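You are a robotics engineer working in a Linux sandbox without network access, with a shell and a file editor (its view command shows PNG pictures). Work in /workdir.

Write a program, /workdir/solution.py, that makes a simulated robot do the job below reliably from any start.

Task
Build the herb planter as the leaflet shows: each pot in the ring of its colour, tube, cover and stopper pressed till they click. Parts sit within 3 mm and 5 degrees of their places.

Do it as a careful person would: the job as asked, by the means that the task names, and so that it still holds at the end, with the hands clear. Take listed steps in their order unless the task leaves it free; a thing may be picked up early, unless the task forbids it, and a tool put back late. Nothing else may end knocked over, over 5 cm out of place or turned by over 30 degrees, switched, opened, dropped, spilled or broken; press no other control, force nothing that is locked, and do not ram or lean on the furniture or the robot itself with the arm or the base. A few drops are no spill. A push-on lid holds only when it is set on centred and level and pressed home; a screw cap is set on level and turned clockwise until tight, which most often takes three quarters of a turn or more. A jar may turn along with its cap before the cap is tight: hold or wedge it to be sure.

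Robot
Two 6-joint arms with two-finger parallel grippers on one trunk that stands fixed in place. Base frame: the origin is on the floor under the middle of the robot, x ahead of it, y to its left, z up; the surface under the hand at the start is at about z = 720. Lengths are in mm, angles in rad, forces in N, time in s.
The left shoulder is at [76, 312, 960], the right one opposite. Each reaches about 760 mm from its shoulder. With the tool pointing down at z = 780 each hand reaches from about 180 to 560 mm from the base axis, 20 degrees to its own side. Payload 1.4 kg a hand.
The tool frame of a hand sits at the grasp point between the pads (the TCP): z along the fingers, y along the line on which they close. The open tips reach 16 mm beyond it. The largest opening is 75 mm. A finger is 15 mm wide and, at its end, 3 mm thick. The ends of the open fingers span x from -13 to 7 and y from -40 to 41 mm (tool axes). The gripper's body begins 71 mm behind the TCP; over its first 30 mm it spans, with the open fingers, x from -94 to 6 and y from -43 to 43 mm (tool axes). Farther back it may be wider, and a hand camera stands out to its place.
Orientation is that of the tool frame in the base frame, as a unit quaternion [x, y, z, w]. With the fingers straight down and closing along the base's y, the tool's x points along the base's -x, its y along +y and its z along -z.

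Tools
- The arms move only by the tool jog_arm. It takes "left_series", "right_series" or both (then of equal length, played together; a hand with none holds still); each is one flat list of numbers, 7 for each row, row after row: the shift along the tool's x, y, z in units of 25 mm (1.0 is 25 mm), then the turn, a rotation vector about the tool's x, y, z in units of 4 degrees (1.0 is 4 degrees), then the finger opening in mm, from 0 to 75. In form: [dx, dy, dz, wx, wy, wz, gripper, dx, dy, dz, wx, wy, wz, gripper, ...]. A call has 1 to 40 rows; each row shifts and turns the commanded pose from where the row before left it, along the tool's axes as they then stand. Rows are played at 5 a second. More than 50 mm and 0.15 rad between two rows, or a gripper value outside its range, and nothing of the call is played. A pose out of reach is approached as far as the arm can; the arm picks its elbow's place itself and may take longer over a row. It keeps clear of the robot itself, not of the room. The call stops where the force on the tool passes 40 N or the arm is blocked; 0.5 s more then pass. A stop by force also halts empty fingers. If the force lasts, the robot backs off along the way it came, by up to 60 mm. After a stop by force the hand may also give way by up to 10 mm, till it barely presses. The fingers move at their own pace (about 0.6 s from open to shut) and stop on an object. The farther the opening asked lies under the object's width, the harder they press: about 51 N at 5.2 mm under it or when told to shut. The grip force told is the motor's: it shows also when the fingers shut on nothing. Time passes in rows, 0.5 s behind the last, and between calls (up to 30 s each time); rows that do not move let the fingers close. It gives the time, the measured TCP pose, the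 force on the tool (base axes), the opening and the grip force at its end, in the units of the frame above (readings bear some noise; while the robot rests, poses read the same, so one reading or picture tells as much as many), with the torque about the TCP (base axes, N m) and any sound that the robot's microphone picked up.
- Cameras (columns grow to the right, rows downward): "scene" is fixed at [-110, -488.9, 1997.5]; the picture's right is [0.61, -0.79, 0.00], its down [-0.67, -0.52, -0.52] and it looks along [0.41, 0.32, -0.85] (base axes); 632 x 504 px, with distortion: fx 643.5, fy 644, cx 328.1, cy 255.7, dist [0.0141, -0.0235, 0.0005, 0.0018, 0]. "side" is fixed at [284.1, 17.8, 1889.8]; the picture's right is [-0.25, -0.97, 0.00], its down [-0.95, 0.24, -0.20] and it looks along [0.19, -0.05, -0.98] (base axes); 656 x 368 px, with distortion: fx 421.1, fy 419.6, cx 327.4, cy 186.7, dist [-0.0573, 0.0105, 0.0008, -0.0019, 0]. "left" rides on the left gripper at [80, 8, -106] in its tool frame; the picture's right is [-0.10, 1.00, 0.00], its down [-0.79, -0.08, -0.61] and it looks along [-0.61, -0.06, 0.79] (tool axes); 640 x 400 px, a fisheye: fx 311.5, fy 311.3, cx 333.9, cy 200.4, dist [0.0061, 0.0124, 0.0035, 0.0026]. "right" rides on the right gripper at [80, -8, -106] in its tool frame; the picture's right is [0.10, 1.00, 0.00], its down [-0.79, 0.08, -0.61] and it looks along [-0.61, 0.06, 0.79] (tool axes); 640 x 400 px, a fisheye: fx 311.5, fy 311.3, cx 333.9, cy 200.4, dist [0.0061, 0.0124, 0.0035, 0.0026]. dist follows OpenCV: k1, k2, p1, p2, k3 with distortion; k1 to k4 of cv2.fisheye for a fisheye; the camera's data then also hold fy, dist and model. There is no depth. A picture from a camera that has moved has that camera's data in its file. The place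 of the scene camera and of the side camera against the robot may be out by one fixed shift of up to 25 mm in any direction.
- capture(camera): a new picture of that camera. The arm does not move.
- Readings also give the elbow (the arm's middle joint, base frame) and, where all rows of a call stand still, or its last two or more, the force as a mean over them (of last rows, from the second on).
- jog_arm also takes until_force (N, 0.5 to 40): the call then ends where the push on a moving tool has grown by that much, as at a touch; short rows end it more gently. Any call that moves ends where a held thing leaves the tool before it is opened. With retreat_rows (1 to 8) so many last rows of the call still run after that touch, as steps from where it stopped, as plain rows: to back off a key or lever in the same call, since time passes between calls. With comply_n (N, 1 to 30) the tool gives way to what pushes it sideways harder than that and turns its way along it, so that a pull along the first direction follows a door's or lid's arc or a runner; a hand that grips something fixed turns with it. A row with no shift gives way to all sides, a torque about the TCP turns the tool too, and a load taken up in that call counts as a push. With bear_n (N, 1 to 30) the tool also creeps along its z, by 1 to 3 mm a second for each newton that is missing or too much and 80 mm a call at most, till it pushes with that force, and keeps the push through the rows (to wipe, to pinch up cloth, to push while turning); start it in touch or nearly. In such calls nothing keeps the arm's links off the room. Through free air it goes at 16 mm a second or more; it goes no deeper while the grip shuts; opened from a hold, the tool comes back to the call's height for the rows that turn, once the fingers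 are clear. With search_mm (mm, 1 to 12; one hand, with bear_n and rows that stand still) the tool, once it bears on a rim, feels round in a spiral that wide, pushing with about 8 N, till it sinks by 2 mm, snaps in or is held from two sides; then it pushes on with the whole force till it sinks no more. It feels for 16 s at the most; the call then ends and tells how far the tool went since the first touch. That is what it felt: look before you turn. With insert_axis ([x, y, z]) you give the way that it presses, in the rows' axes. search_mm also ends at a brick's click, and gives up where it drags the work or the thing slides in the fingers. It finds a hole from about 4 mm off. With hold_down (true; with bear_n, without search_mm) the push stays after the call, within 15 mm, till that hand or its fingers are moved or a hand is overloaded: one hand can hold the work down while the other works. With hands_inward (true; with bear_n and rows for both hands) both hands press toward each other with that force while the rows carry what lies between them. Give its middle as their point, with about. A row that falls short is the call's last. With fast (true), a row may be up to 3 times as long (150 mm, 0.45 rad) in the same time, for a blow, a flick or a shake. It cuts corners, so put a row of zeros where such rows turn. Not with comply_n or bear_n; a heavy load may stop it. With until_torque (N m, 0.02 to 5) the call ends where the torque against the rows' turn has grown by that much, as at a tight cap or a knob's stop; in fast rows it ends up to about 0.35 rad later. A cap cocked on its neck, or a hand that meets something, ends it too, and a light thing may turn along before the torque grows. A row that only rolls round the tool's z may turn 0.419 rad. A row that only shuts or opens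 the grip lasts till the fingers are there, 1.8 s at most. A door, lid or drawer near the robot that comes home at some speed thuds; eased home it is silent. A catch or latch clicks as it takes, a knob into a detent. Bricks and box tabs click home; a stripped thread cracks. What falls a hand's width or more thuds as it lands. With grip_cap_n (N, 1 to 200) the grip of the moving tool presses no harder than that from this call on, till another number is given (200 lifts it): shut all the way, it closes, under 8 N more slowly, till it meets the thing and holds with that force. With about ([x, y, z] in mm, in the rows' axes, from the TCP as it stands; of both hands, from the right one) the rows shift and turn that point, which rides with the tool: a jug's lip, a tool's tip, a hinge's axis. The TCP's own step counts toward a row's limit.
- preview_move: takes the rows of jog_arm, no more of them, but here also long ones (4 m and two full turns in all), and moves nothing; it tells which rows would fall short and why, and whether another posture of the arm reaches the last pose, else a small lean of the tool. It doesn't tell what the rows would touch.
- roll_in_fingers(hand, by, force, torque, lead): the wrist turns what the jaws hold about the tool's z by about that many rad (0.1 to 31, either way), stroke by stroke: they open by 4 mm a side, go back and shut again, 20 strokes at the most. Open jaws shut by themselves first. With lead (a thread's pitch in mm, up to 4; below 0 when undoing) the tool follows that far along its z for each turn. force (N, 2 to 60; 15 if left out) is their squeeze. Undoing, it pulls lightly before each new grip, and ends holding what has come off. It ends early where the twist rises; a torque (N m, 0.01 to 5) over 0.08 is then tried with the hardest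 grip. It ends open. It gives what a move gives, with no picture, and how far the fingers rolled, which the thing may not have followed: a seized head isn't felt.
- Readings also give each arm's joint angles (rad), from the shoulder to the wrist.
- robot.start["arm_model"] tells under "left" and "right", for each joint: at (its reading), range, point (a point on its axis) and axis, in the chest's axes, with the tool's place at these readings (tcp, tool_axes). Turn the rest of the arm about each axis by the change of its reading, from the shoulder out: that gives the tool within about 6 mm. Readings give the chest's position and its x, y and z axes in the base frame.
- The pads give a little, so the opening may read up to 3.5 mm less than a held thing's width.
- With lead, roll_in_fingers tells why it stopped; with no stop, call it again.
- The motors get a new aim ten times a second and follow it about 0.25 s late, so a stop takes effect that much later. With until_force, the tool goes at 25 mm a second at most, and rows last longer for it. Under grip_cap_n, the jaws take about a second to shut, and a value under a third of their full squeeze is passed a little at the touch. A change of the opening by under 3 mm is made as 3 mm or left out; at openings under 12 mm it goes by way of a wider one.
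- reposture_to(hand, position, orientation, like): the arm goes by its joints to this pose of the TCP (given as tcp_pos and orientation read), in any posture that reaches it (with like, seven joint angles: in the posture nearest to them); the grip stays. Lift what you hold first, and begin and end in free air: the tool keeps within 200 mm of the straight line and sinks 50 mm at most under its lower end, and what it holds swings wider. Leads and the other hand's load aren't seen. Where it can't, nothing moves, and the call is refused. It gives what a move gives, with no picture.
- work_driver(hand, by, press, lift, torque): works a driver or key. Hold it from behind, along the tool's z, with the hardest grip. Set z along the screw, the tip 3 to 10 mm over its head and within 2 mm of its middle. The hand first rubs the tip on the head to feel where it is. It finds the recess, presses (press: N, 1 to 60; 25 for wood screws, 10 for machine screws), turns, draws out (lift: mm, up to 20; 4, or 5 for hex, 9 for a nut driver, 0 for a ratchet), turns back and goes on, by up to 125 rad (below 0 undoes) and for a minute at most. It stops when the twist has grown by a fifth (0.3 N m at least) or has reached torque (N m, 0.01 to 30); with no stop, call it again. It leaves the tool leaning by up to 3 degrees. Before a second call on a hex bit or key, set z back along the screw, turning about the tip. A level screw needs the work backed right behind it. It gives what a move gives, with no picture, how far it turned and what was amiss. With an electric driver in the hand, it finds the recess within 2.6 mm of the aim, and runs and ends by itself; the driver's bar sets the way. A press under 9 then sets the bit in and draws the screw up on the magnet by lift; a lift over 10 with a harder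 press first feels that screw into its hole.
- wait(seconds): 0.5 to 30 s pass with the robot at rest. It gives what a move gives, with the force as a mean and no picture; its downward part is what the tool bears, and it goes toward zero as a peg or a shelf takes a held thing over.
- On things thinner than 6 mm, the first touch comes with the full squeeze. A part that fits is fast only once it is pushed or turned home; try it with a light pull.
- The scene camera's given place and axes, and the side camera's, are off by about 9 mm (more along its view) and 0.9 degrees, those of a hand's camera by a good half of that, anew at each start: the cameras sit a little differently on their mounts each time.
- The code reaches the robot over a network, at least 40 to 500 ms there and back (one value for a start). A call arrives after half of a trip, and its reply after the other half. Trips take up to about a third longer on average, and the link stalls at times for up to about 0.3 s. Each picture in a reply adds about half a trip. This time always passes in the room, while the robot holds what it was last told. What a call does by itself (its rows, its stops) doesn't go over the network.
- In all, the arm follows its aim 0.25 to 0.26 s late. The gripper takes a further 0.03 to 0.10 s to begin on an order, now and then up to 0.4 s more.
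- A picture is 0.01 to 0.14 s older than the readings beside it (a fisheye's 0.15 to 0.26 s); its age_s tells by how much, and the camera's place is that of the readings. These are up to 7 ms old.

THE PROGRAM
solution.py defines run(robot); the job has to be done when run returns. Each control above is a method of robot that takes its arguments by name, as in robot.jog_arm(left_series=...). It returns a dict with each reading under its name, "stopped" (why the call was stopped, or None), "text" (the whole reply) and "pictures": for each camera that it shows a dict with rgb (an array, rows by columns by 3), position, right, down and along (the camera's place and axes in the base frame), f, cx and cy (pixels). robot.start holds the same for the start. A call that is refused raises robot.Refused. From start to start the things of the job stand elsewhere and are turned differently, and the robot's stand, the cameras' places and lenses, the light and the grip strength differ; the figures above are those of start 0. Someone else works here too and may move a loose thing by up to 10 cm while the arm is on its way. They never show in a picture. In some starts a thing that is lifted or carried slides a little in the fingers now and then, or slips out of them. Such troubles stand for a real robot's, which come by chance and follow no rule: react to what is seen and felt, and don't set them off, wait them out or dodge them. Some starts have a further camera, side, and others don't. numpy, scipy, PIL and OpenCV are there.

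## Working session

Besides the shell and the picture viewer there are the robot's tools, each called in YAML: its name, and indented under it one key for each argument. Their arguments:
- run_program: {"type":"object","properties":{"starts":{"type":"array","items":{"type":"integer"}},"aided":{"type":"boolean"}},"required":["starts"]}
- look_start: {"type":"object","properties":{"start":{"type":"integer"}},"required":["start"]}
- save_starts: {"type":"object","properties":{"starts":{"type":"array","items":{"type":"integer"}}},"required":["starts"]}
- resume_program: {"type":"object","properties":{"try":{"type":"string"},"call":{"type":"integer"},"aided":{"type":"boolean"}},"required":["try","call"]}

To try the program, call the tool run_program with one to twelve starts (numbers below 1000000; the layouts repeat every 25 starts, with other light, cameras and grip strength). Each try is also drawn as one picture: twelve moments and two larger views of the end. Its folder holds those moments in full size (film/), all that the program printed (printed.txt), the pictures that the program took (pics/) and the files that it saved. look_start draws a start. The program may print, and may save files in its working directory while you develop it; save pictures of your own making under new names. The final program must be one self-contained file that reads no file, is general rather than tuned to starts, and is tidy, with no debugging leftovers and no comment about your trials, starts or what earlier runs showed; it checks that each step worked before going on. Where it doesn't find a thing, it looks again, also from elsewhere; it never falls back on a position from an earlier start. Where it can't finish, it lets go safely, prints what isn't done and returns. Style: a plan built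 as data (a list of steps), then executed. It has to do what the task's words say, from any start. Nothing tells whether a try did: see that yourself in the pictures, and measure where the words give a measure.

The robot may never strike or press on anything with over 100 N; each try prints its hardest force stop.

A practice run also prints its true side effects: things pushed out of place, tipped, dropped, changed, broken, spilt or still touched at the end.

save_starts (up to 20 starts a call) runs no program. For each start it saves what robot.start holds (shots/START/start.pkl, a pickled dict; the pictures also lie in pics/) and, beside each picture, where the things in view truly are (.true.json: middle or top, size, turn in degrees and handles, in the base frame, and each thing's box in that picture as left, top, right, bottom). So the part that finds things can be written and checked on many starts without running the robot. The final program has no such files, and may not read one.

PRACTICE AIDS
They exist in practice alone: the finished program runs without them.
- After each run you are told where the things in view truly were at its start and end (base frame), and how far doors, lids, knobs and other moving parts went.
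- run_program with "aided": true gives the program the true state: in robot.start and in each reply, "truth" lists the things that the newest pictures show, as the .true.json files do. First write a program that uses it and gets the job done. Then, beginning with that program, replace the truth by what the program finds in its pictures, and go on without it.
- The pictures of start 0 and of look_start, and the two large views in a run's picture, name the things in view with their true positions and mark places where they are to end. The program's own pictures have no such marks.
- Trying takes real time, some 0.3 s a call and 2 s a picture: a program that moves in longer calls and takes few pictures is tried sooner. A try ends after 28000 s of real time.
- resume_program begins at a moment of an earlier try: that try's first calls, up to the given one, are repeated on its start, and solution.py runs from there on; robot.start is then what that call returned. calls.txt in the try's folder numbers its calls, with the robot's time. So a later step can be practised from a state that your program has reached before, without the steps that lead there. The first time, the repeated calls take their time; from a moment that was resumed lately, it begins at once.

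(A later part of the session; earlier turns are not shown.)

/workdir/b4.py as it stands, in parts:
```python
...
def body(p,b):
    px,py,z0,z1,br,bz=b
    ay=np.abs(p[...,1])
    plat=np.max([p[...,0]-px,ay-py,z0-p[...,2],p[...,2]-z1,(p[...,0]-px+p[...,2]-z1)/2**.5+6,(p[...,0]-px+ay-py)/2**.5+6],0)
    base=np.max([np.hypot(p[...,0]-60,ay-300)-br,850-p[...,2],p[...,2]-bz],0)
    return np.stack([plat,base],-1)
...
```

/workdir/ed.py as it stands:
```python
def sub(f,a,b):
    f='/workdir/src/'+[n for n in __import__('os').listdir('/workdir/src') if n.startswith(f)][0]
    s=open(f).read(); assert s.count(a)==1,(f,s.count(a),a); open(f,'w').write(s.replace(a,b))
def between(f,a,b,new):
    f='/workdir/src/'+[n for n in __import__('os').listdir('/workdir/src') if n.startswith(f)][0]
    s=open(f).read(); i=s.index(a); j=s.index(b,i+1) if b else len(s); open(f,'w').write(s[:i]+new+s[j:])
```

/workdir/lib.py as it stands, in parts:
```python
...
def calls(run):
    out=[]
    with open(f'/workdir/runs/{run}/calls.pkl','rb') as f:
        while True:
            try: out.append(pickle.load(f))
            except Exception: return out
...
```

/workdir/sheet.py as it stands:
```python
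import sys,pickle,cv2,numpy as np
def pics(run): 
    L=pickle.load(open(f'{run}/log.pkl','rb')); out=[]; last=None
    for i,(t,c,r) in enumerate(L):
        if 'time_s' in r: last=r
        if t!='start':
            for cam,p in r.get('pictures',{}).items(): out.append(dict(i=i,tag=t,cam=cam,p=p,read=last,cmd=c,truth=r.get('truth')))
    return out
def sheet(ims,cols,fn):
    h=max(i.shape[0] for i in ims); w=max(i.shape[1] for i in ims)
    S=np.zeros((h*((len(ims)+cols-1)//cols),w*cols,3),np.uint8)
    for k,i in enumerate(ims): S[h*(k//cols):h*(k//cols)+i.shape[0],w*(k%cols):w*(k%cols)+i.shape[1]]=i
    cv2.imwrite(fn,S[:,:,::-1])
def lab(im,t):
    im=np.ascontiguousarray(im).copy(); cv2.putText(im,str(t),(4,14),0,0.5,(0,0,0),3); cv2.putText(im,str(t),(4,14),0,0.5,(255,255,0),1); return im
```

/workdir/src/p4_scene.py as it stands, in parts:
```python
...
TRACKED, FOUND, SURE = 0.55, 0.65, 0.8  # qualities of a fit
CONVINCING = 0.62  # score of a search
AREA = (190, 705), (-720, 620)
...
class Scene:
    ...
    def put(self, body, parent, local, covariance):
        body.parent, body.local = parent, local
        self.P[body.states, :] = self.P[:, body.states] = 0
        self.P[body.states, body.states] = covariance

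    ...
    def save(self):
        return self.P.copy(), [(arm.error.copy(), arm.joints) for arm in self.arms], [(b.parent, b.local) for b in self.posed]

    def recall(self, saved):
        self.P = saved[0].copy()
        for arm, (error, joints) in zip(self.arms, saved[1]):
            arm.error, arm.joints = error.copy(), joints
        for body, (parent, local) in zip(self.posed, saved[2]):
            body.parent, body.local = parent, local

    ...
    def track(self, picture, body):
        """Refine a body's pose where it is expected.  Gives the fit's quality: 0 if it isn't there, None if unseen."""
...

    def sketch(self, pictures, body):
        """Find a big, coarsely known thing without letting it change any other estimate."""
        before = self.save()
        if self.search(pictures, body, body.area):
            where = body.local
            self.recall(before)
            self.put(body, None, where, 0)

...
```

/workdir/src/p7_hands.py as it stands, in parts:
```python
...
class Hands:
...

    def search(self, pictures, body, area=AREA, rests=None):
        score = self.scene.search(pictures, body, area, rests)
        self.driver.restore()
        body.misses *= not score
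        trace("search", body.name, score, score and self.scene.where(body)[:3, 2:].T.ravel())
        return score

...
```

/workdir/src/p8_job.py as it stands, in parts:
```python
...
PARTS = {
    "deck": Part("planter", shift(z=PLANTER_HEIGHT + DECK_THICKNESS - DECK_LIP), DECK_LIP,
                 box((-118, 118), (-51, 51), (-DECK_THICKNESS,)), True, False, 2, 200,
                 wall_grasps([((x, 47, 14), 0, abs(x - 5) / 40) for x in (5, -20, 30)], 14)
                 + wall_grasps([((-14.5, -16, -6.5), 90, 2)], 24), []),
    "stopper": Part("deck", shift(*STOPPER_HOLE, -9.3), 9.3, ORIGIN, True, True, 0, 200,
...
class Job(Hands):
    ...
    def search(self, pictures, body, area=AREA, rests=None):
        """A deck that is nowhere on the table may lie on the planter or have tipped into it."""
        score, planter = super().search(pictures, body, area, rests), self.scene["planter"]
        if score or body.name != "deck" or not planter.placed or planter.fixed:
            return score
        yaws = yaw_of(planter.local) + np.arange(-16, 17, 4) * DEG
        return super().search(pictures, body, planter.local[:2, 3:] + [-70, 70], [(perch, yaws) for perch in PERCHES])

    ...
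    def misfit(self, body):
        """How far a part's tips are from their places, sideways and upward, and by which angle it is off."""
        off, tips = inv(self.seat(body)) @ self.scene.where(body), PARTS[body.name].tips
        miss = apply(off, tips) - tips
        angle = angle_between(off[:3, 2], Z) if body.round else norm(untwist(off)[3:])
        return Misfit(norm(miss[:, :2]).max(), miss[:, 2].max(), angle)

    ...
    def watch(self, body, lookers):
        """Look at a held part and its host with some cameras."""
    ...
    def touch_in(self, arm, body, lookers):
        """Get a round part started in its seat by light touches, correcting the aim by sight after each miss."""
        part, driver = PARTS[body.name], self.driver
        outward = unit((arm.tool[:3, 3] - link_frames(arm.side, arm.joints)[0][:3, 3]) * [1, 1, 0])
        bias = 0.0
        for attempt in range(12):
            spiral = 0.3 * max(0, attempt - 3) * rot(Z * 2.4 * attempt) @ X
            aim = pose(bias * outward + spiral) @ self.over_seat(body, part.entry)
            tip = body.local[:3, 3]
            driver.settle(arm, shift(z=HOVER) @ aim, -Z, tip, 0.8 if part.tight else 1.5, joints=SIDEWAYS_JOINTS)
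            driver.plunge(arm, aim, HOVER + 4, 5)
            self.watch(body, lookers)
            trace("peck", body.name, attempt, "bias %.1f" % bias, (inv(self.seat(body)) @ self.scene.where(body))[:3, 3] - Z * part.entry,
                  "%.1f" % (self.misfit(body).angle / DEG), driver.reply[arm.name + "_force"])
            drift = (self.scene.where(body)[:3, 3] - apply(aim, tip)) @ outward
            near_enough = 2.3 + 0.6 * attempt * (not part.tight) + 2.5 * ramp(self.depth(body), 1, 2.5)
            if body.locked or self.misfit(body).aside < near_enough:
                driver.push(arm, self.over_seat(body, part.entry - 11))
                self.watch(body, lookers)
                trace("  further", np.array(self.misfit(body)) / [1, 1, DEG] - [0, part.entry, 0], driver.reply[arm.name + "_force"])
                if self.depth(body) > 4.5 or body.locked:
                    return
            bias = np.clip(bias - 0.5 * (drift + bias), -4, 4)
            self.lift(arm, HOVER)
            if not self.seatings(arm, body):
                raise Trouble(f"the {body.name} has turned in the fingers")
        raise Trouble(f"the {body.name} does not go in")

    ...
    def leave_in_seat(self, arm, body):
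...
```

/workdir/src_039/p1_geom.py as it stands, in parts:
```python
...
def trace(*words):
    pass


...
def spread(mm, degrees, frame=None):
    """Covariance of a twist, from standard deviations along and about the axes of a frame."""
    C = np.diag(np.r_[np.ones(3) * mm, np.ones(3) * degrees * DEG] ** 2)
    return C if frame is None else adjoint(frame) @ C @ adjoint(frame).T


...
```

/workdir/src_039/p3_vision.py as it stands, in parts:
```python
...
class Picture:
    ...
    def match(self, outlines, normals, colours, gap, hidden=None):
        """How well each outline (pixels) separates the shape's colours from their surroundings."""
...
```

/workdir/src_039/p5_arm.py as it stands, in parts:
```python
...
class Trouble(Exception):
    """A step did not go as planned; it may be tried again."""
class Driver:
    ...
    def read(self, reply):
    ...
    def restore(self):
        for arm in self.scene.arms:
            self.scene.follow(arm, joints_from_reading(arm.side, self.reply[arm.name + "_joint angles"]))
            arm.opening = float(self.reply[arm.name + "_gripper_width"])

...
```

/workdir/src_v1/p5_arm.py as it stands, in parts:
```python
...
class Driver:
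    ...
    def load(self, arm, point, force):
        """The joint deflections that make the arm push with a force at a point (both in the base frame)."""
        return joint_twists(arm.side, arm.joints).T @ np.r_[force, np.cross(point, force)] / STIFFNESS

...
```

```bash
cd /workdir && export OMP_NUM_THREADS=1; grep -n "def tube_shape" -A16 src/p2_shapes.py; cat pv.py; cat rp.py; python th.py 044_start57 270 325 tube deck | head -60
```

```text
223:def tube_shape():
224-    profile = [(0, 11), (2.2, 13), (60, 13), (60, 16), (75, 16), (75, 13), (85, 13), (86, 12)]
225-    return Lathe([(z, r, "white") for z, r in profile], ("white", (0, 0, 43), 13))
226-
227-
228-def cover_shape():
229-    profile = [(0, 16.6, "white"), (0.4, 17, "blue"), (10.5, 17, "white"), (45, 17, "white"), (49, 14, "white")]
230-    band = round_edge(Z * 10.5, 17, (0, 1), (1, 0), (1, 0), "blue", 2)
231-    return Lathe(profile, ("blue", (0, 0, 6), 16), extra_edges=[band], stands_on_top=True)
232-
233-
234-def stopper_shape():
235-    profile = [(0, 8.7), (1.3, 10), (9.3, 10), (9.3, 13.5), (21, 13.5), (23, 11)]
236-    return Lathe([(z, r, "blue") for z, r in profile], ("blue", (0, 0, 14), 11), stands_on_top=True)
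237-
238-
239-def float_shape():
# pv.py RUN FROM TO [hand] : the program's pictures as a sheet
from lib import *
import sys
C=calls(sys.argv[1]); ims=[lab(np.clip(255*(r['pictures'][a['camera']]['rgb']/255)**.8,0,255).astype(np.uint8),'%d %s'%(i,a['camera'])) for i,(k,a,r) in enumerate(C) if k=='capture' and int(sys.argv[2])<=i<=int(sys.argv[3]) and a['camera'].startswith((sys.argv[4:] or [''])[0])]
ims=[ims[i] for i in np.unique(np.linspace(0,len(ims)-1,min(9,len(ims))).astype(int))]
sheet(ims,3,'v/a.jpg')
# rp.py RUN UNTIL FROM [old=new ...] : replay a try's replies through the present source
import sys,glob,pickle,numpy as np
src=''.join(open(f).read() for f in sorted(glob.glob('/workdir/src/p*.py')))
for p in sys.argv[4:]:
    a,b=p.split('=>'); assert a in src; src=src.replace(a,b)
f=open('/workdir/runs/%s/calls.pkl'%sys.argv[1],'rb'); N=[0]
class End(BaseException): pass
class R:
    class Refused(Exception): pass
    start=pickle.load(f)[2]
    def __getattr__(s,k):
        def call(**a):
            kk,aa,r=pickle.load(f); N[0]+=1
            if N[0]>int(sys.argv[2]) or kk!=k: print('end at',N[0],k,kk); raise End
            return r
        return call
import traceback
G={'_tb':traceback}; exec(src,G); np.set_printoptions(precision=2,suppress=True,linewidth=200)
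G['trace']=lambda *w: N[0]>=int(sys.argv[3]) and w[0] not in('chi','settle') and print('[%d]'%N[0],*w)
try: G['run'](R())
except End: pass
270 deck 374 -55 803 0 yaw -91 | 270 tube 398 44 859 0 yaw 103 | 273 tube 396 44 858 0 yaw 103 | 275 tube 394 46 840 0 yaw 103 | 279 tube 393 47 855 1 yaw 103 | 280 tube 398 43 861 0 yaw 103 | 282 tube 395 46 840 0 yaw 103 | 286 tube 393 48 855 1 yaw 103 | 287 tube 398 42 859 0 yaw 103 | 289 tube 398 44 836 0 yaw 103 | 293 deck 372 -54 803 0 yaw -89 | 293 tube 395 46 840 5 yaw 100 | 298 tube 396 46 840 3 yaw 100 | 304 tube 392 48 840 1 yaw 100 | 308 tube 392 46 781 0 yaw 123 | 
```

```bash
cd /workdir && cp -r src src_044 && grep -h "before release" runs/03[6-9]_*/trace.txt runs/044_*/trace.txt | sed 's/T:.*//' | python -c "
import sys,re,collections
D=collections.defaultdict(list)
for l in sys.stdin:
    m=re.match(r'\[\d+\] before release (.*?) \[(.*?)\]',l); D[m[1]].append([float(x) for x in m[2].split()])
for k,v in D.items():
    u=sorted(x[1] for x in v); print(k,len(v),'up min',u[:2],'median',u[len(u)//2],'max',u[-6:])
"; cat src/p9_run.py; sed -n 268,310p src/p8_job.py
```

```text
deck 50 up min [-0.95, -0.92] median 0.72 max [3.7, 3.83, 3.91, 3.92, 4.33, 5.11]
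stopper 47 up min [-3.04, -2.22] median 0.22 max [0.9, 1.01, 1.2, 1.29, 2.21, 4.02]
tube 47 up min [-2.41, -1.92] median 0.63 max [1.47, 1.48, 1.73, 1.86, 2.21, 54.1]
float 46 up min [45.33, 45.65] median 50.95 max [53.1, 53.17, 53.25, 53.44, 53.82, 54.06]
cover 45 up min [-0.16, 0.17] median 0.76 max [1.34, 1.38, 1.52, 1.54, 1.95, 2.24]
orange pot 46 up min [11.29, 12.0] median 15.69 max [17.62, 17.62, 18.01, 18.9, 19.49, 20.71]
purple pot 46 up min [2.16, 7.5] median 16.16 max [19.84, 19.94, 20.08, 20.73, 20.79, 20.91]
yellow pot 45 up min [5.42, 6.27] median 16.15 max [18.92, 19.25, 19.4, 20.38, 21.43, 21.51]
# ------------------------------------------------------------------------------------------------- the plan

Step = namedtuple("Step", "title action arguments")
ATTEMPTS = 10
PLAN = [
    Step("find the things", Job.survey, ()),
    Step("draw the planter near", Job.draw_planter, ()),
    Step("lay the deck into the planter", Job.fit, ("deck",)),
    Step("press the stopper in", Job.fit, ("stopper",)),
    Step("press the tube in", Job.fit, ("tube",)),
    Step("stand the float in the tube", Job.fit, ("float",)),
    Step("check that the deck lies flat", Job.check_deck, ()),
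    Step("press the cover on", Job.fit, ("cover",)),
    Step("check that the deck is still down", Job.check_deck, ()),
    Step("set the orange pot in its ring", Job.fit, ("orange pot",)),
    Step("set the purple pot in its ring", Job.fit, ("purple pot",)),
    Step("set the yellow pot in its ring", Job.fit, ("yellow pot",)),
    Step("check that the deck still lies flat", Job.check_deck, ()),
    Step("check that the pots still sit", Job.check_pots, ()),
]
LAST_STEP = Step("take the hands away", Job.clear_away, ())


def carry_out(job, step):
    """Do a step, trying again after trouble; tells whether it got done."""
    for attempt in range(ATTEMPTS):
        try:
            if attempt:
                job.recover()
            step.action(job, *step.arguments)
            trace("DONE", step.title)
            return True
        except Exception as trouble:
            trace("TROUBLE", step.title, trouble, "" if isinstance(trouble, Trouble) else _tb.format_exc())
            print(f"{step.title}: {trouble}")
    return False


def run(robot):
    job, steps = Job(robot), list(PLAN)
    while steps and carry_out(job, steps[0]):
        steps.pop(0)
    if not carry_out(job, LAST_STEP):
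        steps.append(LAST_STEP)
    print("Not done: " + "; ".join(step.title for step in steps) if steps else "The planter is built.")
        options = sorted(direct, key=lambda choice: -choice.rating)[:1]
        if body.round and not (options and options[0].rating > 0):
            tried = set()
            for choice in self.picks(body, without):
                taker = self.other(choice.arm)
                if len(tried) < (6 if options else 16) and (choice.arm, id(choice.grasp.tool)) not in tried and usable[taker]:
                    tried.add((choice.arm, id(choice.grasp.tool)))
                    found = self.planner.meeting(body, choice.arm, choice.grasp, taker, usable[taker])
                    trace("option", choice.arm.name, round(choice.rating, 2), choice.grasp.tool[:3, 2:].T.ravel(), found and round(found[0], 2))
                    if found:
                        options.append(choice._replace(rating=choice.rating + found[0] - 5))
        return max(options, key=lambda option: option.rating, default=None)

    def any_pick(self, body, needed, without=()):
        """A way to pick a part up only to put it down in a better place, with so much room; or None."""
        part = PARTS[body.name]
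        grasps = part.grasps + part.other_grasps + skewed(part.other_grasps)
        grasps += [grasp._replace(opening=grasp.opening - 8, cost=grasp.cost + 1) for grasp in shallower(grasps, 3)]
        picks = [choice for arm in self.arms for choice in
                 self.choices(arm, body, self.scene.where(body), grasps, (backed_off(55), raised(40)), without, needed)]
        return max(picks, key=lambda choice: choice.rating, default=None)

    def stand_aside(self, body):
        """Take a lying part away and stand it up, so that it cannot roll; False if it cannot be gripped."""
        self.locate(body)
        choice = self.best_pick(body, {arm: PARTS[body.name].grasps for arm in self.arms}) or self.any_pick(body, 1)
        if choice is None:
            return False
        self.pick_up(body, choice)
        if not body.shape.topples and body.local[2, 2] > -0.6:
            self.hand_over(body, PARTS[body.name].grasps[:5])
        self.put_down(body.parent)
        self.locate(body)
        return True

    def fetch(self, body):
        """Pick a part up, or else make room for that.  Only where nothing else helps may the fingers brush past a thing."""
        usable = {arm: self.usable(arm, body) for arm in self.arms}
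        choice = self.best_pick(body, usable)
        part = [(body.shape, self.scene.where(body))]
        beside = [other for other in self.scene.known() if other.rolls and other is not body
                  and self.planner.gaps(other.local[None], other.shape.points, part, False)[0] < 25]
        if choice is None and any(self.best_pick(body, usable, [other]) and self.stand_aside(other) for other in beside):
```

```bash
cd /workdir && export OMP_NUM_THREADS=1 && cat > /tmp/e.py <<'EOF'
from ed import *
sub('p4','''    def sketch(self, pictures, body):''','''    def confirm(self, pictures, body, parent, local):
        """Put a body at a certain pose if some pictures show it there; tells how well they do, or else 0."""
        before = self.save()
        self.put(body, parent, local, spread(1.5, 1.5))
        marks = [self.track(picture, body) for picture in pictures]
        score = sum(max(mark, 0.35) - TRACKED for mark in marks if mark is not None)
        trace("confirm", body.name, round(float(score), 2), [m and round(float(m), 2) for m in marks])
        if score < 0.7 * CONVINCING or max(mark or 0 for mark in marks) < SURE:
            self.recall(before)
            return 0
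        return score

    def sketch(self, pictures, body):''')
sub('p7','''    def search(self, pictures, body, area=AREA, rests=None):
        score = self.scene.search(pictures, body, area, rests)
''','''    def search(self, pictures, body, area=AREA, rests=None, seat=None):
        """Look for a body in some pictures; first at its seat, if that is given as a parent and a pose in it."""
        score = seat and self.scene.confirm(pictures, body, *seat) or self.scene.search(pictures, body, area, rests)
''')
sub('p8','''        """A deck that is nowhere on the table may lie on the planter or have tipped into it."""
        score, planter = super().search(pictures, body, area, rests), self.scene["planter"]
''','''        """A part may have dropped into its seat.  A deck that is nowhere on the table may have tipped into the planter."""
        planter, host = self.scene["planter"], body.round and self.scene[PARTS[body.name].host]
        seat = (host, PARTS[body.name].seat) if host and planter.fixed and (host.locked or not host.round) else None
        score = super().search(pictures, body, area, rests, seat)
''')
sub('p8','''        self.watch(body, lookers)
        self.leave_in_seat(arm, body)
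''','''        self.watch(body, lookers)
        if body.round and not body.locked and self.misfit(body).up > part.spare + 0.5 * (part.entry - part.spare):
            raise Trouble(f"the {body.name} has caught at the rim")
        self.leave_in_seat(arm, body)
''')
EOF
python /tmp/e.py && timeout 550 python rp.py 044_start57 345 300 'self.misfit(body).up > part.spare + 0.5=>self.misfit(body).up > part.spare + 5' 2>&1 | tail -20
```

```text
[301] home tube 6 [ 6.2  52.82  1.84] [1.2, -0.1, 16.0]
[303] home tube 12 [ 5.73 51.62  1.67] [-1.5, 1.3, 21.7]
[306] observe left {'deck': 0.95, 'tube': 0.82, 'orange pot': 0.8, 'yellow pot': 0.95, 'stopper': 0.97}
[306] in hand tube 0.82013035 [-1.57  0.51 -0.1   0.01 -0.03 -0.  ]
[306] before release tube [ 2.34 54.1   0.49]
[311] observe left {'deck': 0.93, 'tube': 0, 'orange pot': 0.78, 'yellow pot': 0.86, 'stopper': 1.0}
[311] released tube [ 2.35 54.13  0.5 ]
[315] observe left {'tube': 0, 'deck': 0.9, 'orange pot': 0.81, 'purple pot': 0.97, 'yellow pot': 0.88, 'stopper': 1.0}
[319] observe left {'tube': 0, 'deck': 0.71, 'orange pot': 0.75, 'purple pot': 0.93, 'yellow pot': 0.86, 'stopper': 0.94}
[323] observe left {'tube': 0, 'deck': 0.92, 'stopper': 1.0}
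[323] confirm tube 1.2 [0.93, 0.97, 0.95]
[323] search tube 1.1968732 [  0.01   0.     1.   397.53  50.09 736.97]
[327] observe left {'tube': 0.91, 'deck': 0.87}
[331] observe left {'tube': None, 'orange pot': 0.8, 'purple pot': 0.97, 'yellow pot': 0.85}
end at 333 jog_arm wait
```

```bash
cd /workdir && export OMP_NUM_THREADS=1 && cat > fp.py <<'EOF'
# fp.py RUN : fit qualities of parts in seats that are empty
import sys,glob,pickle,numpy as np,collections,traceback
src=''.join(open(f).read() for f in sorted(glob.glob('/workdir/src/p*.py')))
f=open('/workdir/runs/%s/calls.pkl'%sys.argv[1],'rb'); N=[0]
class End(BaseException): pass
class R:
    class Refused(Exception): pass
    start=pickle.load(f)[2]
    def __getattr__(s,k):
        def call(**a):
            try: kk,aa,r=pickle.load(f)
            except EOFError: raise End
            N[0]+=1
            if kk!=k: print('end at',N[0],k,kk); raise End
            return r
        return call
G={'_tb':traceback}; exec(src,G); G['trace']=lambda *w:None
Q=collections.defaultdict(list)
old=G['Hands'].observe
def obs(self,arm,*w):
    r=old(self,arm,*w); sc=self.scene
    if sc['planter'].fixed and N[0]%2:
        for n,p in G['PARTS'].items():
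            b=sc[n]; h=sc[p.host]
            if b.round and b.placed and b.parent is None and (h.locked or not h.round):
                s=sc.save(); sc.put(b,h,p.seat,G['spread'](1.5,1.5)); m=sc.track(self.picture,b); sc.recall(s); self.driver.restore()
                if m is not None: Q[n].append((round(float(m),2),N[0]))
    return r
G['Hands'].observe=obs
try: G['run'](R())
except End: pass
for k,v in Q.items(): print(sys.argv[1],k,len(v),'nonzero',sum(m>0 for m,_ in v),sorted(v)[-4:])
EOF
(timeout 560 python fp.py 044_start53 > /tmp/a1.txt 2>&1 &  timeout 560 python fp.py 044_start65 > /tmp/a2.txt 2>&1; wait); cat /tmp/a1.txt /tmp/a2.txt
```

```text
The planter is built.
044_start53 orange pot 27 nonzero 2 [(0.0, 513), (0.0, 517), (0.8, 507), (0.84, 479)]
044_start53 purple pot 29 nonzero 8 [(0.64, 187), (0.64, 279), (0.65, 175), (0.83, 479)]
044_start53 yellow pot 22 nonzero 5 [(0.58, 279), (0.58, 395), (0.65, 595), (0.71, 517)]
044_start53 cover 8 nonzero 0 [(0.0, 377), (0.0, 387), (0.0, 391), (0.0, 399)]
The planter is built.
044_start65 orange pot 20 nonzero 3 [(0.0, 603), (0.57, 337), (0.58, 379), (0.81, 479)]
044_start65 purple pot 23 nonzero 2 [(0.0, 663), (0.0, 671), (0.58, 653), (0.61, 337)]
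044_start65 yellow pot 19 nonzero 4 [(0.61, 253), (0.69, 487), (0.84, 491), (0.89, 679)]
044_start65 cover 8 nonzero 0 [(0.0, 467), (0.0, 479), (0.0, 483), (0.0, 487)]
```

```bash
cd /workdir && export OMP_NUM_THREADS=1 && cat > /tmp/e.py <<'EOF'
from ed import *
sub('p4','''        if score < 0.7 * CONVINCING or max(mark or 0 for mark in marks) < SURE:
''','''        if score < CONVINCING:
''')
sub('p8','''        planter, host = self.scene["planter"], body.round and self.scene[PARTS[body.name].host]
        seat = (host, PARTS[body.name].seat) if host and planter.fixed and (host.locked or not host.round) else None
''','''        planter, seat = self.scene["planter"], None
        if planter.fixed and body.round and body.placed and self.misfit(body).aside < 80:
            seat = self.scene[PARTS[body.name].host], PARTS[body.name].seat
''')
EOF
python /tmp/e.py && timeout 550 python rp.py 044_start57 326 320 'self.misfit(body).up > part.spare + 0.5=>self.misfit(body).up > part.spare + 5' 2>&1 | tail -5; cat src/p5_arm.py
```

```text
[323] observe left {'tube': 0, 'deck': 0.92, 'stopper': 1.0}
[323] confirm tube 1.2 [0.93, 0.97, 0.95]
[323] search tube 1.1968732 [  0.01   0.     1.   397.53  50.09 736.97]
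end at 327 capture capture
# ------------------------------------------------------------------------------------------ moving the arms

STIFFNESS = np.array([80.0, 80.0, 80.0, 10.0, 10.0, 10.0]) * 1000
FRICTION_LAG = np.array([0.33, 1.25, 0.85, 0.8, 0.62, 0.6]) * DEG
ALL_JOINTS, SIDEWAYS_JOINTS = np.ones(6, bool), np.array([1, 0, 0, 0, 1, 1], bool)


class Trouble(Exception):
    """A step did not go as planned; it may be tried again."""


class Driver:
    """Commands the arms joint by joint, through the robot's rows of tool steps, and keeps the scene's readings."""

    def __init__(self, robot, scene):
        self.robot, self.scene = robot, scene
        self.reply, self.resting = None, True
        self.pressed = None  # the body that a click would come from
        self.balks = {"the other arm": 0, "the robot's body": 0}  # how often the robot has found an arm too near these
        self.leads = {arm: np.array([FRICTION_LAG, -FRICTION_LAG]) for arm in scene.arms}
        self.read(robot.start)
        for arm in scene.arms:
            arm.command, arm.grip = arm.joints, float(np.clip(arm.opening, 0, 75))

    def read(self, reply):
        self.reply = reply
        for what in self.balks:
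            self.balks[what] += "meet " + what in reply.get("text", "")
        if self.pressed and any(sound in str(reply.get("heard")) for sound in ("snap", "click")):
            self.pressed.locked = True
        if reply.get("heard") or reply.get("stopped"):
            trace("heard/stopped", reply.get("heard"), reply.get("stopped"))
        self.restore()
        for arm in self.scene.arms:
            if arm.name + " hand" in (reply.get("stopped") or ""):
                arm.command = arm.joints

    def restore(self):
        for arm in self.scene.arms:
            self.scene.follow(arm, joints_from_reading(arm.side, self.reply[arm.name + "_joint angles"]))
            arm.opening = float(self.reply[arm.name + "_gripper_width"])

    def rest(self):
        """Wait till the arms have come to a stand."""
        for _ in range(0 if self.resting else 3):
            before = np.array([arm.joints for arm in self.scene.arms])
            self.read(self.robot.wait(seconds=0.6))
            if np.abs(before - [arm.joints for arm in self.scene.arms]).max() < 0.3 * DEG:
                break
        self.resting = True

    def look(self, arm):
        self.restore()
        self.rest()
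        return Picture(self.robot.capture(camera=arm.name)["pictures"][arm.name], arm)

    def send(self, arm, aims, speed=36.0, **options):
        """Command a sequence of joint angles, each in as few rows as the speed (mm a row) allows."""
        path, self.resting = [arm.command], False
        for aim in aims:
            aim, start = np.clip(aim, JOINT_LOW + 0.02, JOINT_HIGH - 0.02), path[-1]
            for count in itertools.count(1):
                points = [start + (aim - start) * i / count for i in range(count + 1)]
                poses = [forward(arm.side, q) for q in points]
                steps = np.array([untwist(inv(a) @ b) for a, b in zip(poses, poses[1:])])
                if max(norm(steps[:, :3]).max() / speed, norm(steps[:, 3:]).max() / min(0.14, speed / 200)) <= 1:
                    break
            path += points[1:]
        for first in range(0, len(path) - 1, 40):
            poses = [forward(arm.side, q) for q in path[first:first + 41]]
            rows = [np.r_[untwist(inv(a) @ b) / np.repeat([25, 4 * DEG], 3), arm.grip] for a, b in zip(poses, poses[1:])]
            self.read(self.robot.jog_arm(**{arm.name + "_series": np.ravel(rows).tolist()}, **options))
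            arm.command = path[min(first + 40, len(path) - 1)]
            if self.reply["stopped"] or "out of reach" in self.reply["text"]:
                self.resume(arm)
                return False
        return True

    def must_send(self, arm, aims, speed=36.0):
        if not self.send(arm, aims, speed):
            raise Trouble(f"the {arm.name} arm was stopped on its way")

    def resume(self, arm):
        """After a call that ended early, command the arm to stay where it is."""
        reply, name = self.reply, arm.name
        try:
            self.read(self.robot.reposture_to(hand=name, position=list(reply[name + "_tcp_pos"]),
                                              orientation=list(reply[name + "_orientation"]),
                                              like=[float(a) for a in reading_from_joints(arm.side, arm.joints)]))
        except self.robot.Refused:
            pass
        arm.command = joints_from_reading(arm.side, reply[name + "_joint angles"])

    def lead(self, arm, motion):
        """The angles by which commands must lie ahead of joints that move in the given directions."""
        forth, back = self.leads[arm]
        return (forth + back) / 2 + (forth - back) / 2 * np.clip(motion / (0.15 * DEG), -1, 1)

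    def travel(self, arm, aims, speed=36.0, pause=0):
        """Pass through joint readings, leading each joint by the angle that its friction holds it back."""
        commands = [aim + self.lead(arm, aim - last) for last, aim in zip([arm.joints, *aims], aims)]
        self.must_send(arm, commands + commands[-1:] * pause, speed)

    def straight(self, arm, start, end, speed=12.0):
        """Move the tool along a line."""
        step = untwist(inv(start) @ end)
        count = int(max(norm(step[:3]) / speed, norm(step[3:]) * 200 / speed)) + 1
        aims = arm.reading_for(np.array([start @ twist(step * (i + 1) / count) for i in range(count)]))
        aims = aims[joint_margin(aims) > 0]
        if len(aims):
            self.travel(arm, list(aims), speed + 15, pause=1)

    def settle(self, arm, target, way, points, tolerance, tries=4, joints=ALL_JOINTS):
        """Bring points of the tool to their places by short run-ups from one side, learning each joint's lead."""
        goal = arm.reading_for(target)
        run_up = goal - arm.reading_for(pose(-8 * way) @ target)
        if np.isnan(run_up).any():
            raise Trouble(f"the {arm.name} arm cannot reach")
        sign = np.where(run_up >= -0.05 * DEG, 1, -1)
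        run_up = sign * np.clip(np.abs(run_up), 0.7 * DEG, 3 * DEG)
        moving, side = ALL_JOINTS, ((sign < 0) * 1, np.arange(6))
        for _ in range(tries):
            back, lead = goal - run_up + self.lead(arm, -sign), self.lead(arm, sign)
            aims = [back, back, goal - run_up / 2 + lead, goal + lead, goal + lead]
            self.must_send(arm, [np.where(moving, aim, arm.command) for aim in aims])
            self.rest()
            error = goal - arm.joints
            lead = lead + 0.55 * np.clip(error, -DEG, DEG) * moving
            self.leads[arm][side] = np.clip(lead, sign * FRICTION_LAG - 1.2 * DEG, sign * FRICTION_LAG + 1.2 * DEG)
            miss = apply(target, points) - apply(forward(arm.side, goal - error * joints + arm.correction), points)
            trace("settle", arm.name, np.degrees(error), miss.ravel()[:3])
            if norm(miss - 0.5 * np.multiply.outer(miss @ way, way)).max() < tolerance and np.abs(error * joints).max() < 0.8 * DEG:
                break
            moving = joints & (np.abs(error) > np.array([0.06, 0.13, 0.15, 0.15, 0.12, 0.2]) * DEG)

    def plunge(self, arm, target, above, below):
        """Come straight down through a pose in one smooth move.  The sideways joints stay as they were lined up."""
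        aims = arm.reading_for(np.array([shift(z=z) @ target for z in np.linspace(above, -below, int(above + below) // 6)]))
        if np.isnan(aims).any():
            raise Trouble(f"the {arm.name} arm cannot reach")
        motion = aims[-1] - aims[0]
        commands = [aims[0] + self.lead(arm, -motion)] * 2 + [aim + self.lead(arm, motion) for aim in [*aims, aims[-1]]]
        self.must_send(arm, [np.where(SIDEWAYS_JOINTS, arm.command, command) for command in commands])
        self.rest()

    def push(self, arm, target, force=(0, 0, 0), point=(0, 0, 0)):
        """Command a pose plus the joint deflections that give a force (base axes) at a point of the tool."""
        wrench = np.r_[force, np.cross(apply(arm.tool, point), force)]
        aim = arm.reading_for(target) + joint_twists(arm.side, arm.joints).T @ wrench / STIFFNESS
        if np.isnan(aim).any():
            raise Trouble(f"the {arm.name} arm cannot reach")
        self.travel(arm, [aim], speed=8, pause=1)
        self.rest()

    def relax(self, arm):
        """Let the arm stay where it is without pushing or pulling."""
        self.send(arm, [arm.joints + self.lead(arm, 0)], speed=12)

    def set_grip(self, arm, opening, force=200.0):
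        arm.grip = float(np.clip(opening, 0, 75))
        self.send(arm, [arm.command] * (7 if force < 200 else 4), grip_cap_n=force)
```

```bash
cd /workdir && grep -n -B14 "TROUBLE" runs/044_start76/trace.txt runs/044_start58/trace.txt runs/044_start63/trace.txt runs/044_start61/trace.txt | grep -v " chi " | cut -c1-230 | sed 's/runs\/044_//; s/\/trace.txt//' | head -90
```

```text
start76-574-[299] observe left {'deck': 0.97, 'tube': 0.94, 'orange pot': 0.93, 'purple pot': 1.0, 'yellow pot': 0.92, 'stopper': 0.97}
start76-575-[299] in hand tube 0.9394557 [-0.65 -0.13 -0.22 -0.    0.02 -0.  ]
start76-581-[300] observe right {'deck': 0.91, 'tube': 0.89, 'purple pot': 0.7, 'yellow pot': 0.91, 'stopper': 1.0}
start76-582-[300]   further [ 1.35 -9.84  0.08] [0.0, 0.8, 0.2]
start76:583:[302] TROUBLE press the tube in the right arm was stopped on its way 
--
start76-1045-[641] observe left {'yellow pot': 0.93, 'deck': 0.79, 'orange pot': 0.74, 'cover': 0.79, 'tube': 0.79, 'stopper': 0.9}
start76-1046-[644] settle left [-0.02 -0.6   0.13  0.08  0.09  0.07] [ 0.64 -0.1   2.19]
start76-1051-[645] observe left {'yellow pot': 0.95, 'deck': 0.91, 'orange pot': 0.86, 'cover': 0.91, 'tube': 0.91, 'stopper': 1.0}
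start76-1052-[645] take miss yellow pot [-0.66  0.03 -1.78] 0 room 20.0
start76-1053-[646] gripped 53.1 31.2
start76-1054-[647] heard/stopped None stopped in row 6 (left hand): the held thing left the tool; the commanded pose is now the measured one
start76:1055:[648] TROUBLE set the yellow pot in its ring the left arm was stopped on its way 
--
start76-1061-[655] observe left {'yellow pot': 0.96, 'deck': 0.8, 'orange pot': 0.8, 'purple pot': 0.77, 'cover': 0.8, 'tube': 0.8, 'stopper': 1.0}
start76-1066-[659] observe left {'yellow pot': 0.95, 'deck': 0.66, 'orange pot': 0.81, 'cover': 0.66, 'tube': 0.66, 'stopper': 0.97}
start76-1067-[659] fetch yellow pot left 1.7361383633379628 18 [ -0.92  -0.28  -0.26  -0.29   0.96   0.     0.25   0.08  -0.96 310.43 240.19 794.08]
start76-1071-[663] observe left {'yellow pot': 0, 'deck': 0.97, 'orange pot': 0.9, 'purple pot': 0.74, 'stopper': 0.97}
start76:1072:[663] TROUBLE set the yellow pot in its ring the yellow pot is not before the fingers 
--
start58-1180-[711] observe left {'purple pot': 0.91, 'deck': 0.59, 'yellow pot': 0.96, 'cover': 0.59, 'tube': 0.59}
start58-1184-[714] observe left {'purple pot': 0.83, 'deck': 0.62, 'yellow pot': 0.93, 'cover': 0.62, 'tube': 0.62}
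start58-1185-[717] settle left [-0.01 -0.3   0.12 -0.27 -0.13  0.02] [ 1.19 -0.82  1.56]
start58-1186-[719] settle left [-0.12  0.34 -0.34  0.48  0.04  0.19] [-0.86 -0.47 -0.8 ]
start58-1189-[720] observe left {'purple pot': 0.82, 'deck': 0.84, 'cover': 0.84, 'tube': 0.84}
start58-1190-[720] take miss purple pot [0.22 0.37 0.63] 0 room 7.7
start58-1191-[721] gripped 53.0 30.9
start58-1192-[722] heard/stopped None stopped in row 7 (left hand): the held thing left the tool; the commanded pose is now the measured one
start58:1193:[723] TROUBLE set the purple pot in its ring the left arm was stopped on its way 
--
start58-1209-[738] observe left {'purple pot': 0.86, 'deck': 0.65, 'yellow pot': 0.94, 'cover': 0.65, 'tube': 0.65}
start58-1213-[742] observe left {'purple pot': 0.91, 'deck': 0.59, 'yellow pot': 0.88, 'cover': 0.59, 'tube': 0.59}
start58-1214-[745] settle left [ 0.16 -0.16  0.44 -0.83 -0.18  0.08] [ 1.39  0.01 -0.68]
start58-1215-[747] settle left [ 0.27  0.07 -0.3  -0.08 -0.01  0.08] [2.72 0.94 0.6 ]
start58-1216-[749] settle left [ 0.1   0.07 -0.19  0.09 -0.07  0.08] [0.8  0.13 0.21]
start58-1219-[750] observe left {'purple pot': 0.87, 'deck': 0.78, 'cover': 0.78, 'tube': 0.78}
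start58-1220-[750] take miss purple pot [-0.53 -0.92 -0.36] 0 room 8.1
start58-1221-[751] gripped 53.0 31.8
start58-1222-[752] heard/stopped None stopped in row 7 (left hand): the held thing left the tool; the commanded pose is now the measured one
start58:1223:[753] TROUBLE set the purple pot in its ring the left arm was stopped on its way 
--
start63-685-[399] observe left {'deck': 0.98, 'tube': 0.9, 'orange pot': 0.83, 'purple pot': 0.95, 'stopper': 0.95}
start63-686-[399] in hand tube 0.90217394 [ 1.25 -0.28 -0.29 -0.   -0.01  0.  ]
start63-692-[400] observe right {'deck': 0.96, 'tube': 0.9, 'orange pot': 0.81, 'yellow pot': 0.89, 'stopper': 0.99}
start63-693-[400]   further [ 0.7  -9.86  0.26] [0.5, 0.7, 1.2]
start63:694:[402] TROUBLE press the tube in the right arm was stopped on its way 
--
start63-972-[591] observe left {'cover': 0.73, 'tube': None, 'deck': 0.94, 'orange pot': 0.87, 'yellow pot': 0.96, 'stopper': 0.94}
start63-973-[591] in hand cover 0.7273783 [ 0.33 -0.47 -0.38 -0.01  0.01 -0.  ]
start63-980-[592] observe right {'cover': 0.75, 'tube': 0.94, 'deck': 0.98, 'orange pot': 0.71, 'float': 1.0, 'stopper': 1.0}
start63-981-[594] settle left [-0.06  0.11  0.06  0.19 -0.04  0.19] [-0.43 -0.33 -0.08]
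start63:982:[596] TROUBLE press the cover on the left arm was stopped on its way 
--
start63-995-[607] observe left {'cover': 0.74, 'tube': None, 'deck': 0.89, 'orange pot': 0.89, 'yellow pot': 0.96, 'stopper': 0.89}
start63-996-[607] in hand cover 0.738094 [ 0.31 -0.35  0.07 -0.01  0.    0.  ]
start63-1003-[608] observe right {'cover': 0.67, 'tube': 0.9, 'deck': 0.97, 'orange pot': 0.79, 'float': 1.0, 'stopper': 1.0}
start63-1004-[610] settle left [ 0.08  0.07  0.09  0.07  0.1  -0.13] [0.51 0.72 0.08]
start63-1005-[612] settle left [ 0.02  0.07 -0.14  0.24  0.1  -0.19] [0.3  0.38 0.04]
start63:1006:[614] TROUBLE press the cover on the left arm was stopped on its way 
--
start61-738-[459] observe left {'deck': 1.0, 'tube': 0.93, 'purple pot': 0.89, 'yellow pot': 0.92, 'cover': 0.78, 'stopper': 1.0}
start61-739-[459] in hand tube 0.9318214 [-2.66  0.21  0.77  0.    0.01 -0.  ]
start61-745-[460] observe right {'deck': 0.96, 'tube': 0.94, 'yellow pot': 0.88, 'cover': 0.75, 'stopper': 1.0}
start61-746-[460]   further [  0.94 -10.41   0.2 ] [-0.1, -1.0, 1.1]
start61:747:[462] TROUBLE press the tube in the right arm was stopped on its way 
```

```bash
cd /workdir && export OMP_NUM_THREADS=1 && python -c "
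from lib import *
for run,ids in (('044_start76',(301,302)),('044_start63',(401,402,595,596,613,614)),('044_start61',(461,462))):
    C=calls(run)
    for i in ids:
        k,a,r=C[i]; print(run,i,k,{x:(len(y) if isinstance(y,list) else y) for x,y in a.items()}); print('   ',(r.get('text') or '')[:420].replace('\n',' | '))
"; grep -c "stopped on its way" runs/03[6-9]_*/printed.txt | grep -v ":0"
```

```text
044_start76 301 jog_arm {'right_series': 168}
    time_s: 476.6 | left_tcp_pos: [414.7, 132.6, 869.2] | left_orientation: [-0.625, 0.78, 0.001, 0.011] | left_force: [-0.4, 0.8, 1.4] | left_torque: [0.01, 0.03, -0.01] | left_gripper_width: 29.7 | left_grip_force: 53.0 | left_joint angles: [0.337, 0.489, 0.0, 1.656, 0.984, 1.59, 1.688] | left_elbow: [196.0, 252.0, 1192.9] | right_tcp_pos: [259.4, 76.4, 975.8] | right_orientation: [0.255, 0.908, -0.008, 0.331] | right_force: [0.6, -0.4, -1.
044_start76 302 reposture_to {'hand': 'right', 'position': 3, 'orientation': 4, 'like': 7}
    time_s: 477.5 | left_tcp_pos: [414.7, 132.6, 869.1] | left_orientation: [-0.625, 0.78, 0.001, 0.011] | left_force: [0.3, -1.2, 1.0] | left_torque: [-0.04, 0.01, -0.02] | left_gripper_width: 29.7 | left_grip_force: 52.7 | left_joint angles: [0.337, 0.49, 0.0, 1.656, 0.984, 1.59, 1.688] | left_elbow: [196.0, 252.0, 1192.9] | right_tcp_pos: [259.7, 75.6, 975.2] | right_orientation: [0.256, 0.908, -0.009, 0.331] | right_force: [-0.2, -1.1, -0
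044_start63 401 jog_arm {'right_series': 175}
    time_s: 649.3 | left_tcp_pos: [406.1, 86.2, 870.1] | left_orientation: [0.621, 0.78, -0.024, 0.071] | left_force: [-0.4, -0.4, 1.1] | left_torque: [0.01, 0.05, -0.05] | left_gripper_width: 30.5 | left_grip_force: 58.8 | left_joint angles: [0.602, 0.571, 0.0, 1.515, 0.918, 1.513, -0.737] | left_elbow: [194.0, 208.1, 1181.9] | right_tcp_pos: [251.6, 51.1, 944.2] | right_orientation: [-0.141, 0.937, 0.016, 0.319] | right_force: [0.2, -1.2, -
044_start63 402 reposture_to {'hand': 'right', 'position': 3, 'orientation': 4, 'like': 7}
    time_s: 650.3 | left_tcp_pos: [406.1, 86.2, 870.0] | left_orientation: [0.621, 0.78, -0.024, 0.071] | left_force: [0.5, -0.6, 1.0] | left_torque: [-0.01, 0.04, -0.03] | left_gripper_width: 30.5 | left_grip_force: 58.8 | left_joint angles: [0.602, 0.571, 0.0, 1.515, 0.918, 1.513, -0.737] | left_elbow: [194.0, 208.1, 1181.9] | right_tcp_pos: [251.2, 49.2, 943.5] | right_orientation: [-0.142, 0.938, 0.012, 0.318] | right_force: [-0.1, -0.4, 
044_start63 595 jog_arm {'left_series': 49}
    time_s: 944.1 | left_tcp_pos: [400.8, 83.0, 880.1] | left_orientation: [0.868, 0.487, 0.096, -0.021] | left_force: [0.4, 0.4, 1.0] | left_torque: [0.06, 0.05, -0.03] | left_gripper_width: 32.0 | left_grip_force: 59.3 | left_joint angles: [0.754, 0.562, 0.0, 1.548, 1.012, 1.766, -1.367] | left_elbow: [176.9, 190.0, 1183.0] | left hand out of reach, approached as far as the arm can: row 6 (row 6: the arm would meet the other arm; short 
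044_start63 596 reposture_to {'hand': 'left', 'position': 3, 'orientation': 4, 'like': 7}
    time_s: 945.0 | left_tcp_pos: [401.1, 82.1, 880.5] | left_orientation: [0.868, 0.487, 0.096, -0.019] | left_force: [0.0, 0.0, 0.2] | left_torque: [0.02, 0.02, 0.0] | left_gripper_width: 32.0 | left_grip_force: 58.6 | left_joint angles: [0.754, 0.562, 0.0, 1.548, 1.011, 1.766, -1.367] | left_elbow: [176.9, 190.0, 1183.0] | right_tcp_pos: [429.2, -58.1, 896.2] | right_orientation: [0.701, -0.546, -0.372, -0.268] | right_force: [-2.8, -0.6, 
044_start63 613 jog_arm {'left_series': 49}
    time_s: 972.9 | left_tcp_pos: [400.4, 83.8, 882.6] | left_orientation: [0.869, 0.484, 0.099, -0.025] | left_force: [-0.1, -0.2, -0.3] | left_torque: [0.0, 0.03, 0.0] | left_gripper_width: 32.0 | left_grip_force: 58.8 | left_joint angles: [0.756, 0.56, 0.0, 1.543, 1.026, 1.775, -1.372] | left_elbow: [177.1, 190.0, 1184.2] | left hand out of reach, approached as far as the arm can: row 5 (row 5: the arm would meet the other arm; short b
044_start63 614 reposture_to {'hand': 'left', 'position': 3, 'orientation': 4, 'like': 7}
    time_s: 973.8 | left_tcp_pos: [400.5, 83.0, 883.0] | left_orientation: [0.869, 0.484, 0.1, -0.023] | left_force: [0.3, -0.7, 1.2] | left_torque: [0.02, -0.01, 0.01] | left_gripper_width: 32.0 | left_grip_force: 58.7 | left_joint angles: [0.756, 0.56, 0.0, 1.543, 1.023, 1.775, -1.372] | left_elbow: [176.0, 190.0, 1183.9] | right_tcp_pos: [429.6, -59.1, 896.3] | right_orientation: [0.7, -0.547, -0.371, -0.27] | right_force: [-2.1, -1.5, 0.7
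044_start61 461 jog_arm {'right_series': 154}
    time_s: 772.3 | left_tcp_pos: [415.5, 77.6, 868.4] | left_orientation: [-0.489, 0.872, -0.009, -0.013] | left_force: [0.4, -0.3, 0.2] | left_torque: [-0.03, 0.06, -0.06] | left_gripper_width: 30.8 | left_grip_force: 50.7 | left_joint angles: [0.442, 0.639, 0.0, 1.433, 1.07, 1.538, 1.463] | left_elbow: [220.1, 223.9, 1172.0] | right_tcp_pos: [263.2, 74.9, 943.6] | right_orientation: [-0.009, 0.944, 0.009, 0.331] | right_force: [0.4, -0.2, 
044_start61 462 reposture_to {'hand': 'right', 'position': 3, 'orientation': 4, 'like': 7}
    time_s: 773.2 | left_tcp_pos: [415.5, 77.6, 868.2] | left_orientation: [-0.489, 0.872, -0.009, -0.013] | left_force: [-1.1, 0.0, 1.4] | left_torque: [-0.03, 0.03, -0.02] | left_gripper_width: 30.8 | left_grip_force: 50.9 | left_joint angles: [0.442, 0.639, 0.0, 1.433, 1.07, 1.538, 1.463] | left_elbow: [220.1, 223.9, 1172.0] | right_tcp_pos: [261.8, 71.9, 942.7] | right_orientation: [-0.011, 0.945, 0.002, 0.328] | right_force: [-1.3, -0.2,
runs/036_start33/printed.txt:3
runs/037_start43/printed.txt:1
runs/037_start46/printed.txt:1
runs/038_start35/printed.txt:2
runs/038_start42/printed.txt:1
runs/038_start45/printed.txt:1
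runs/038_start71/printed.txt:1
runs/039_start59/printed.txt:1
runs/039_start60/printed.txt:1
```

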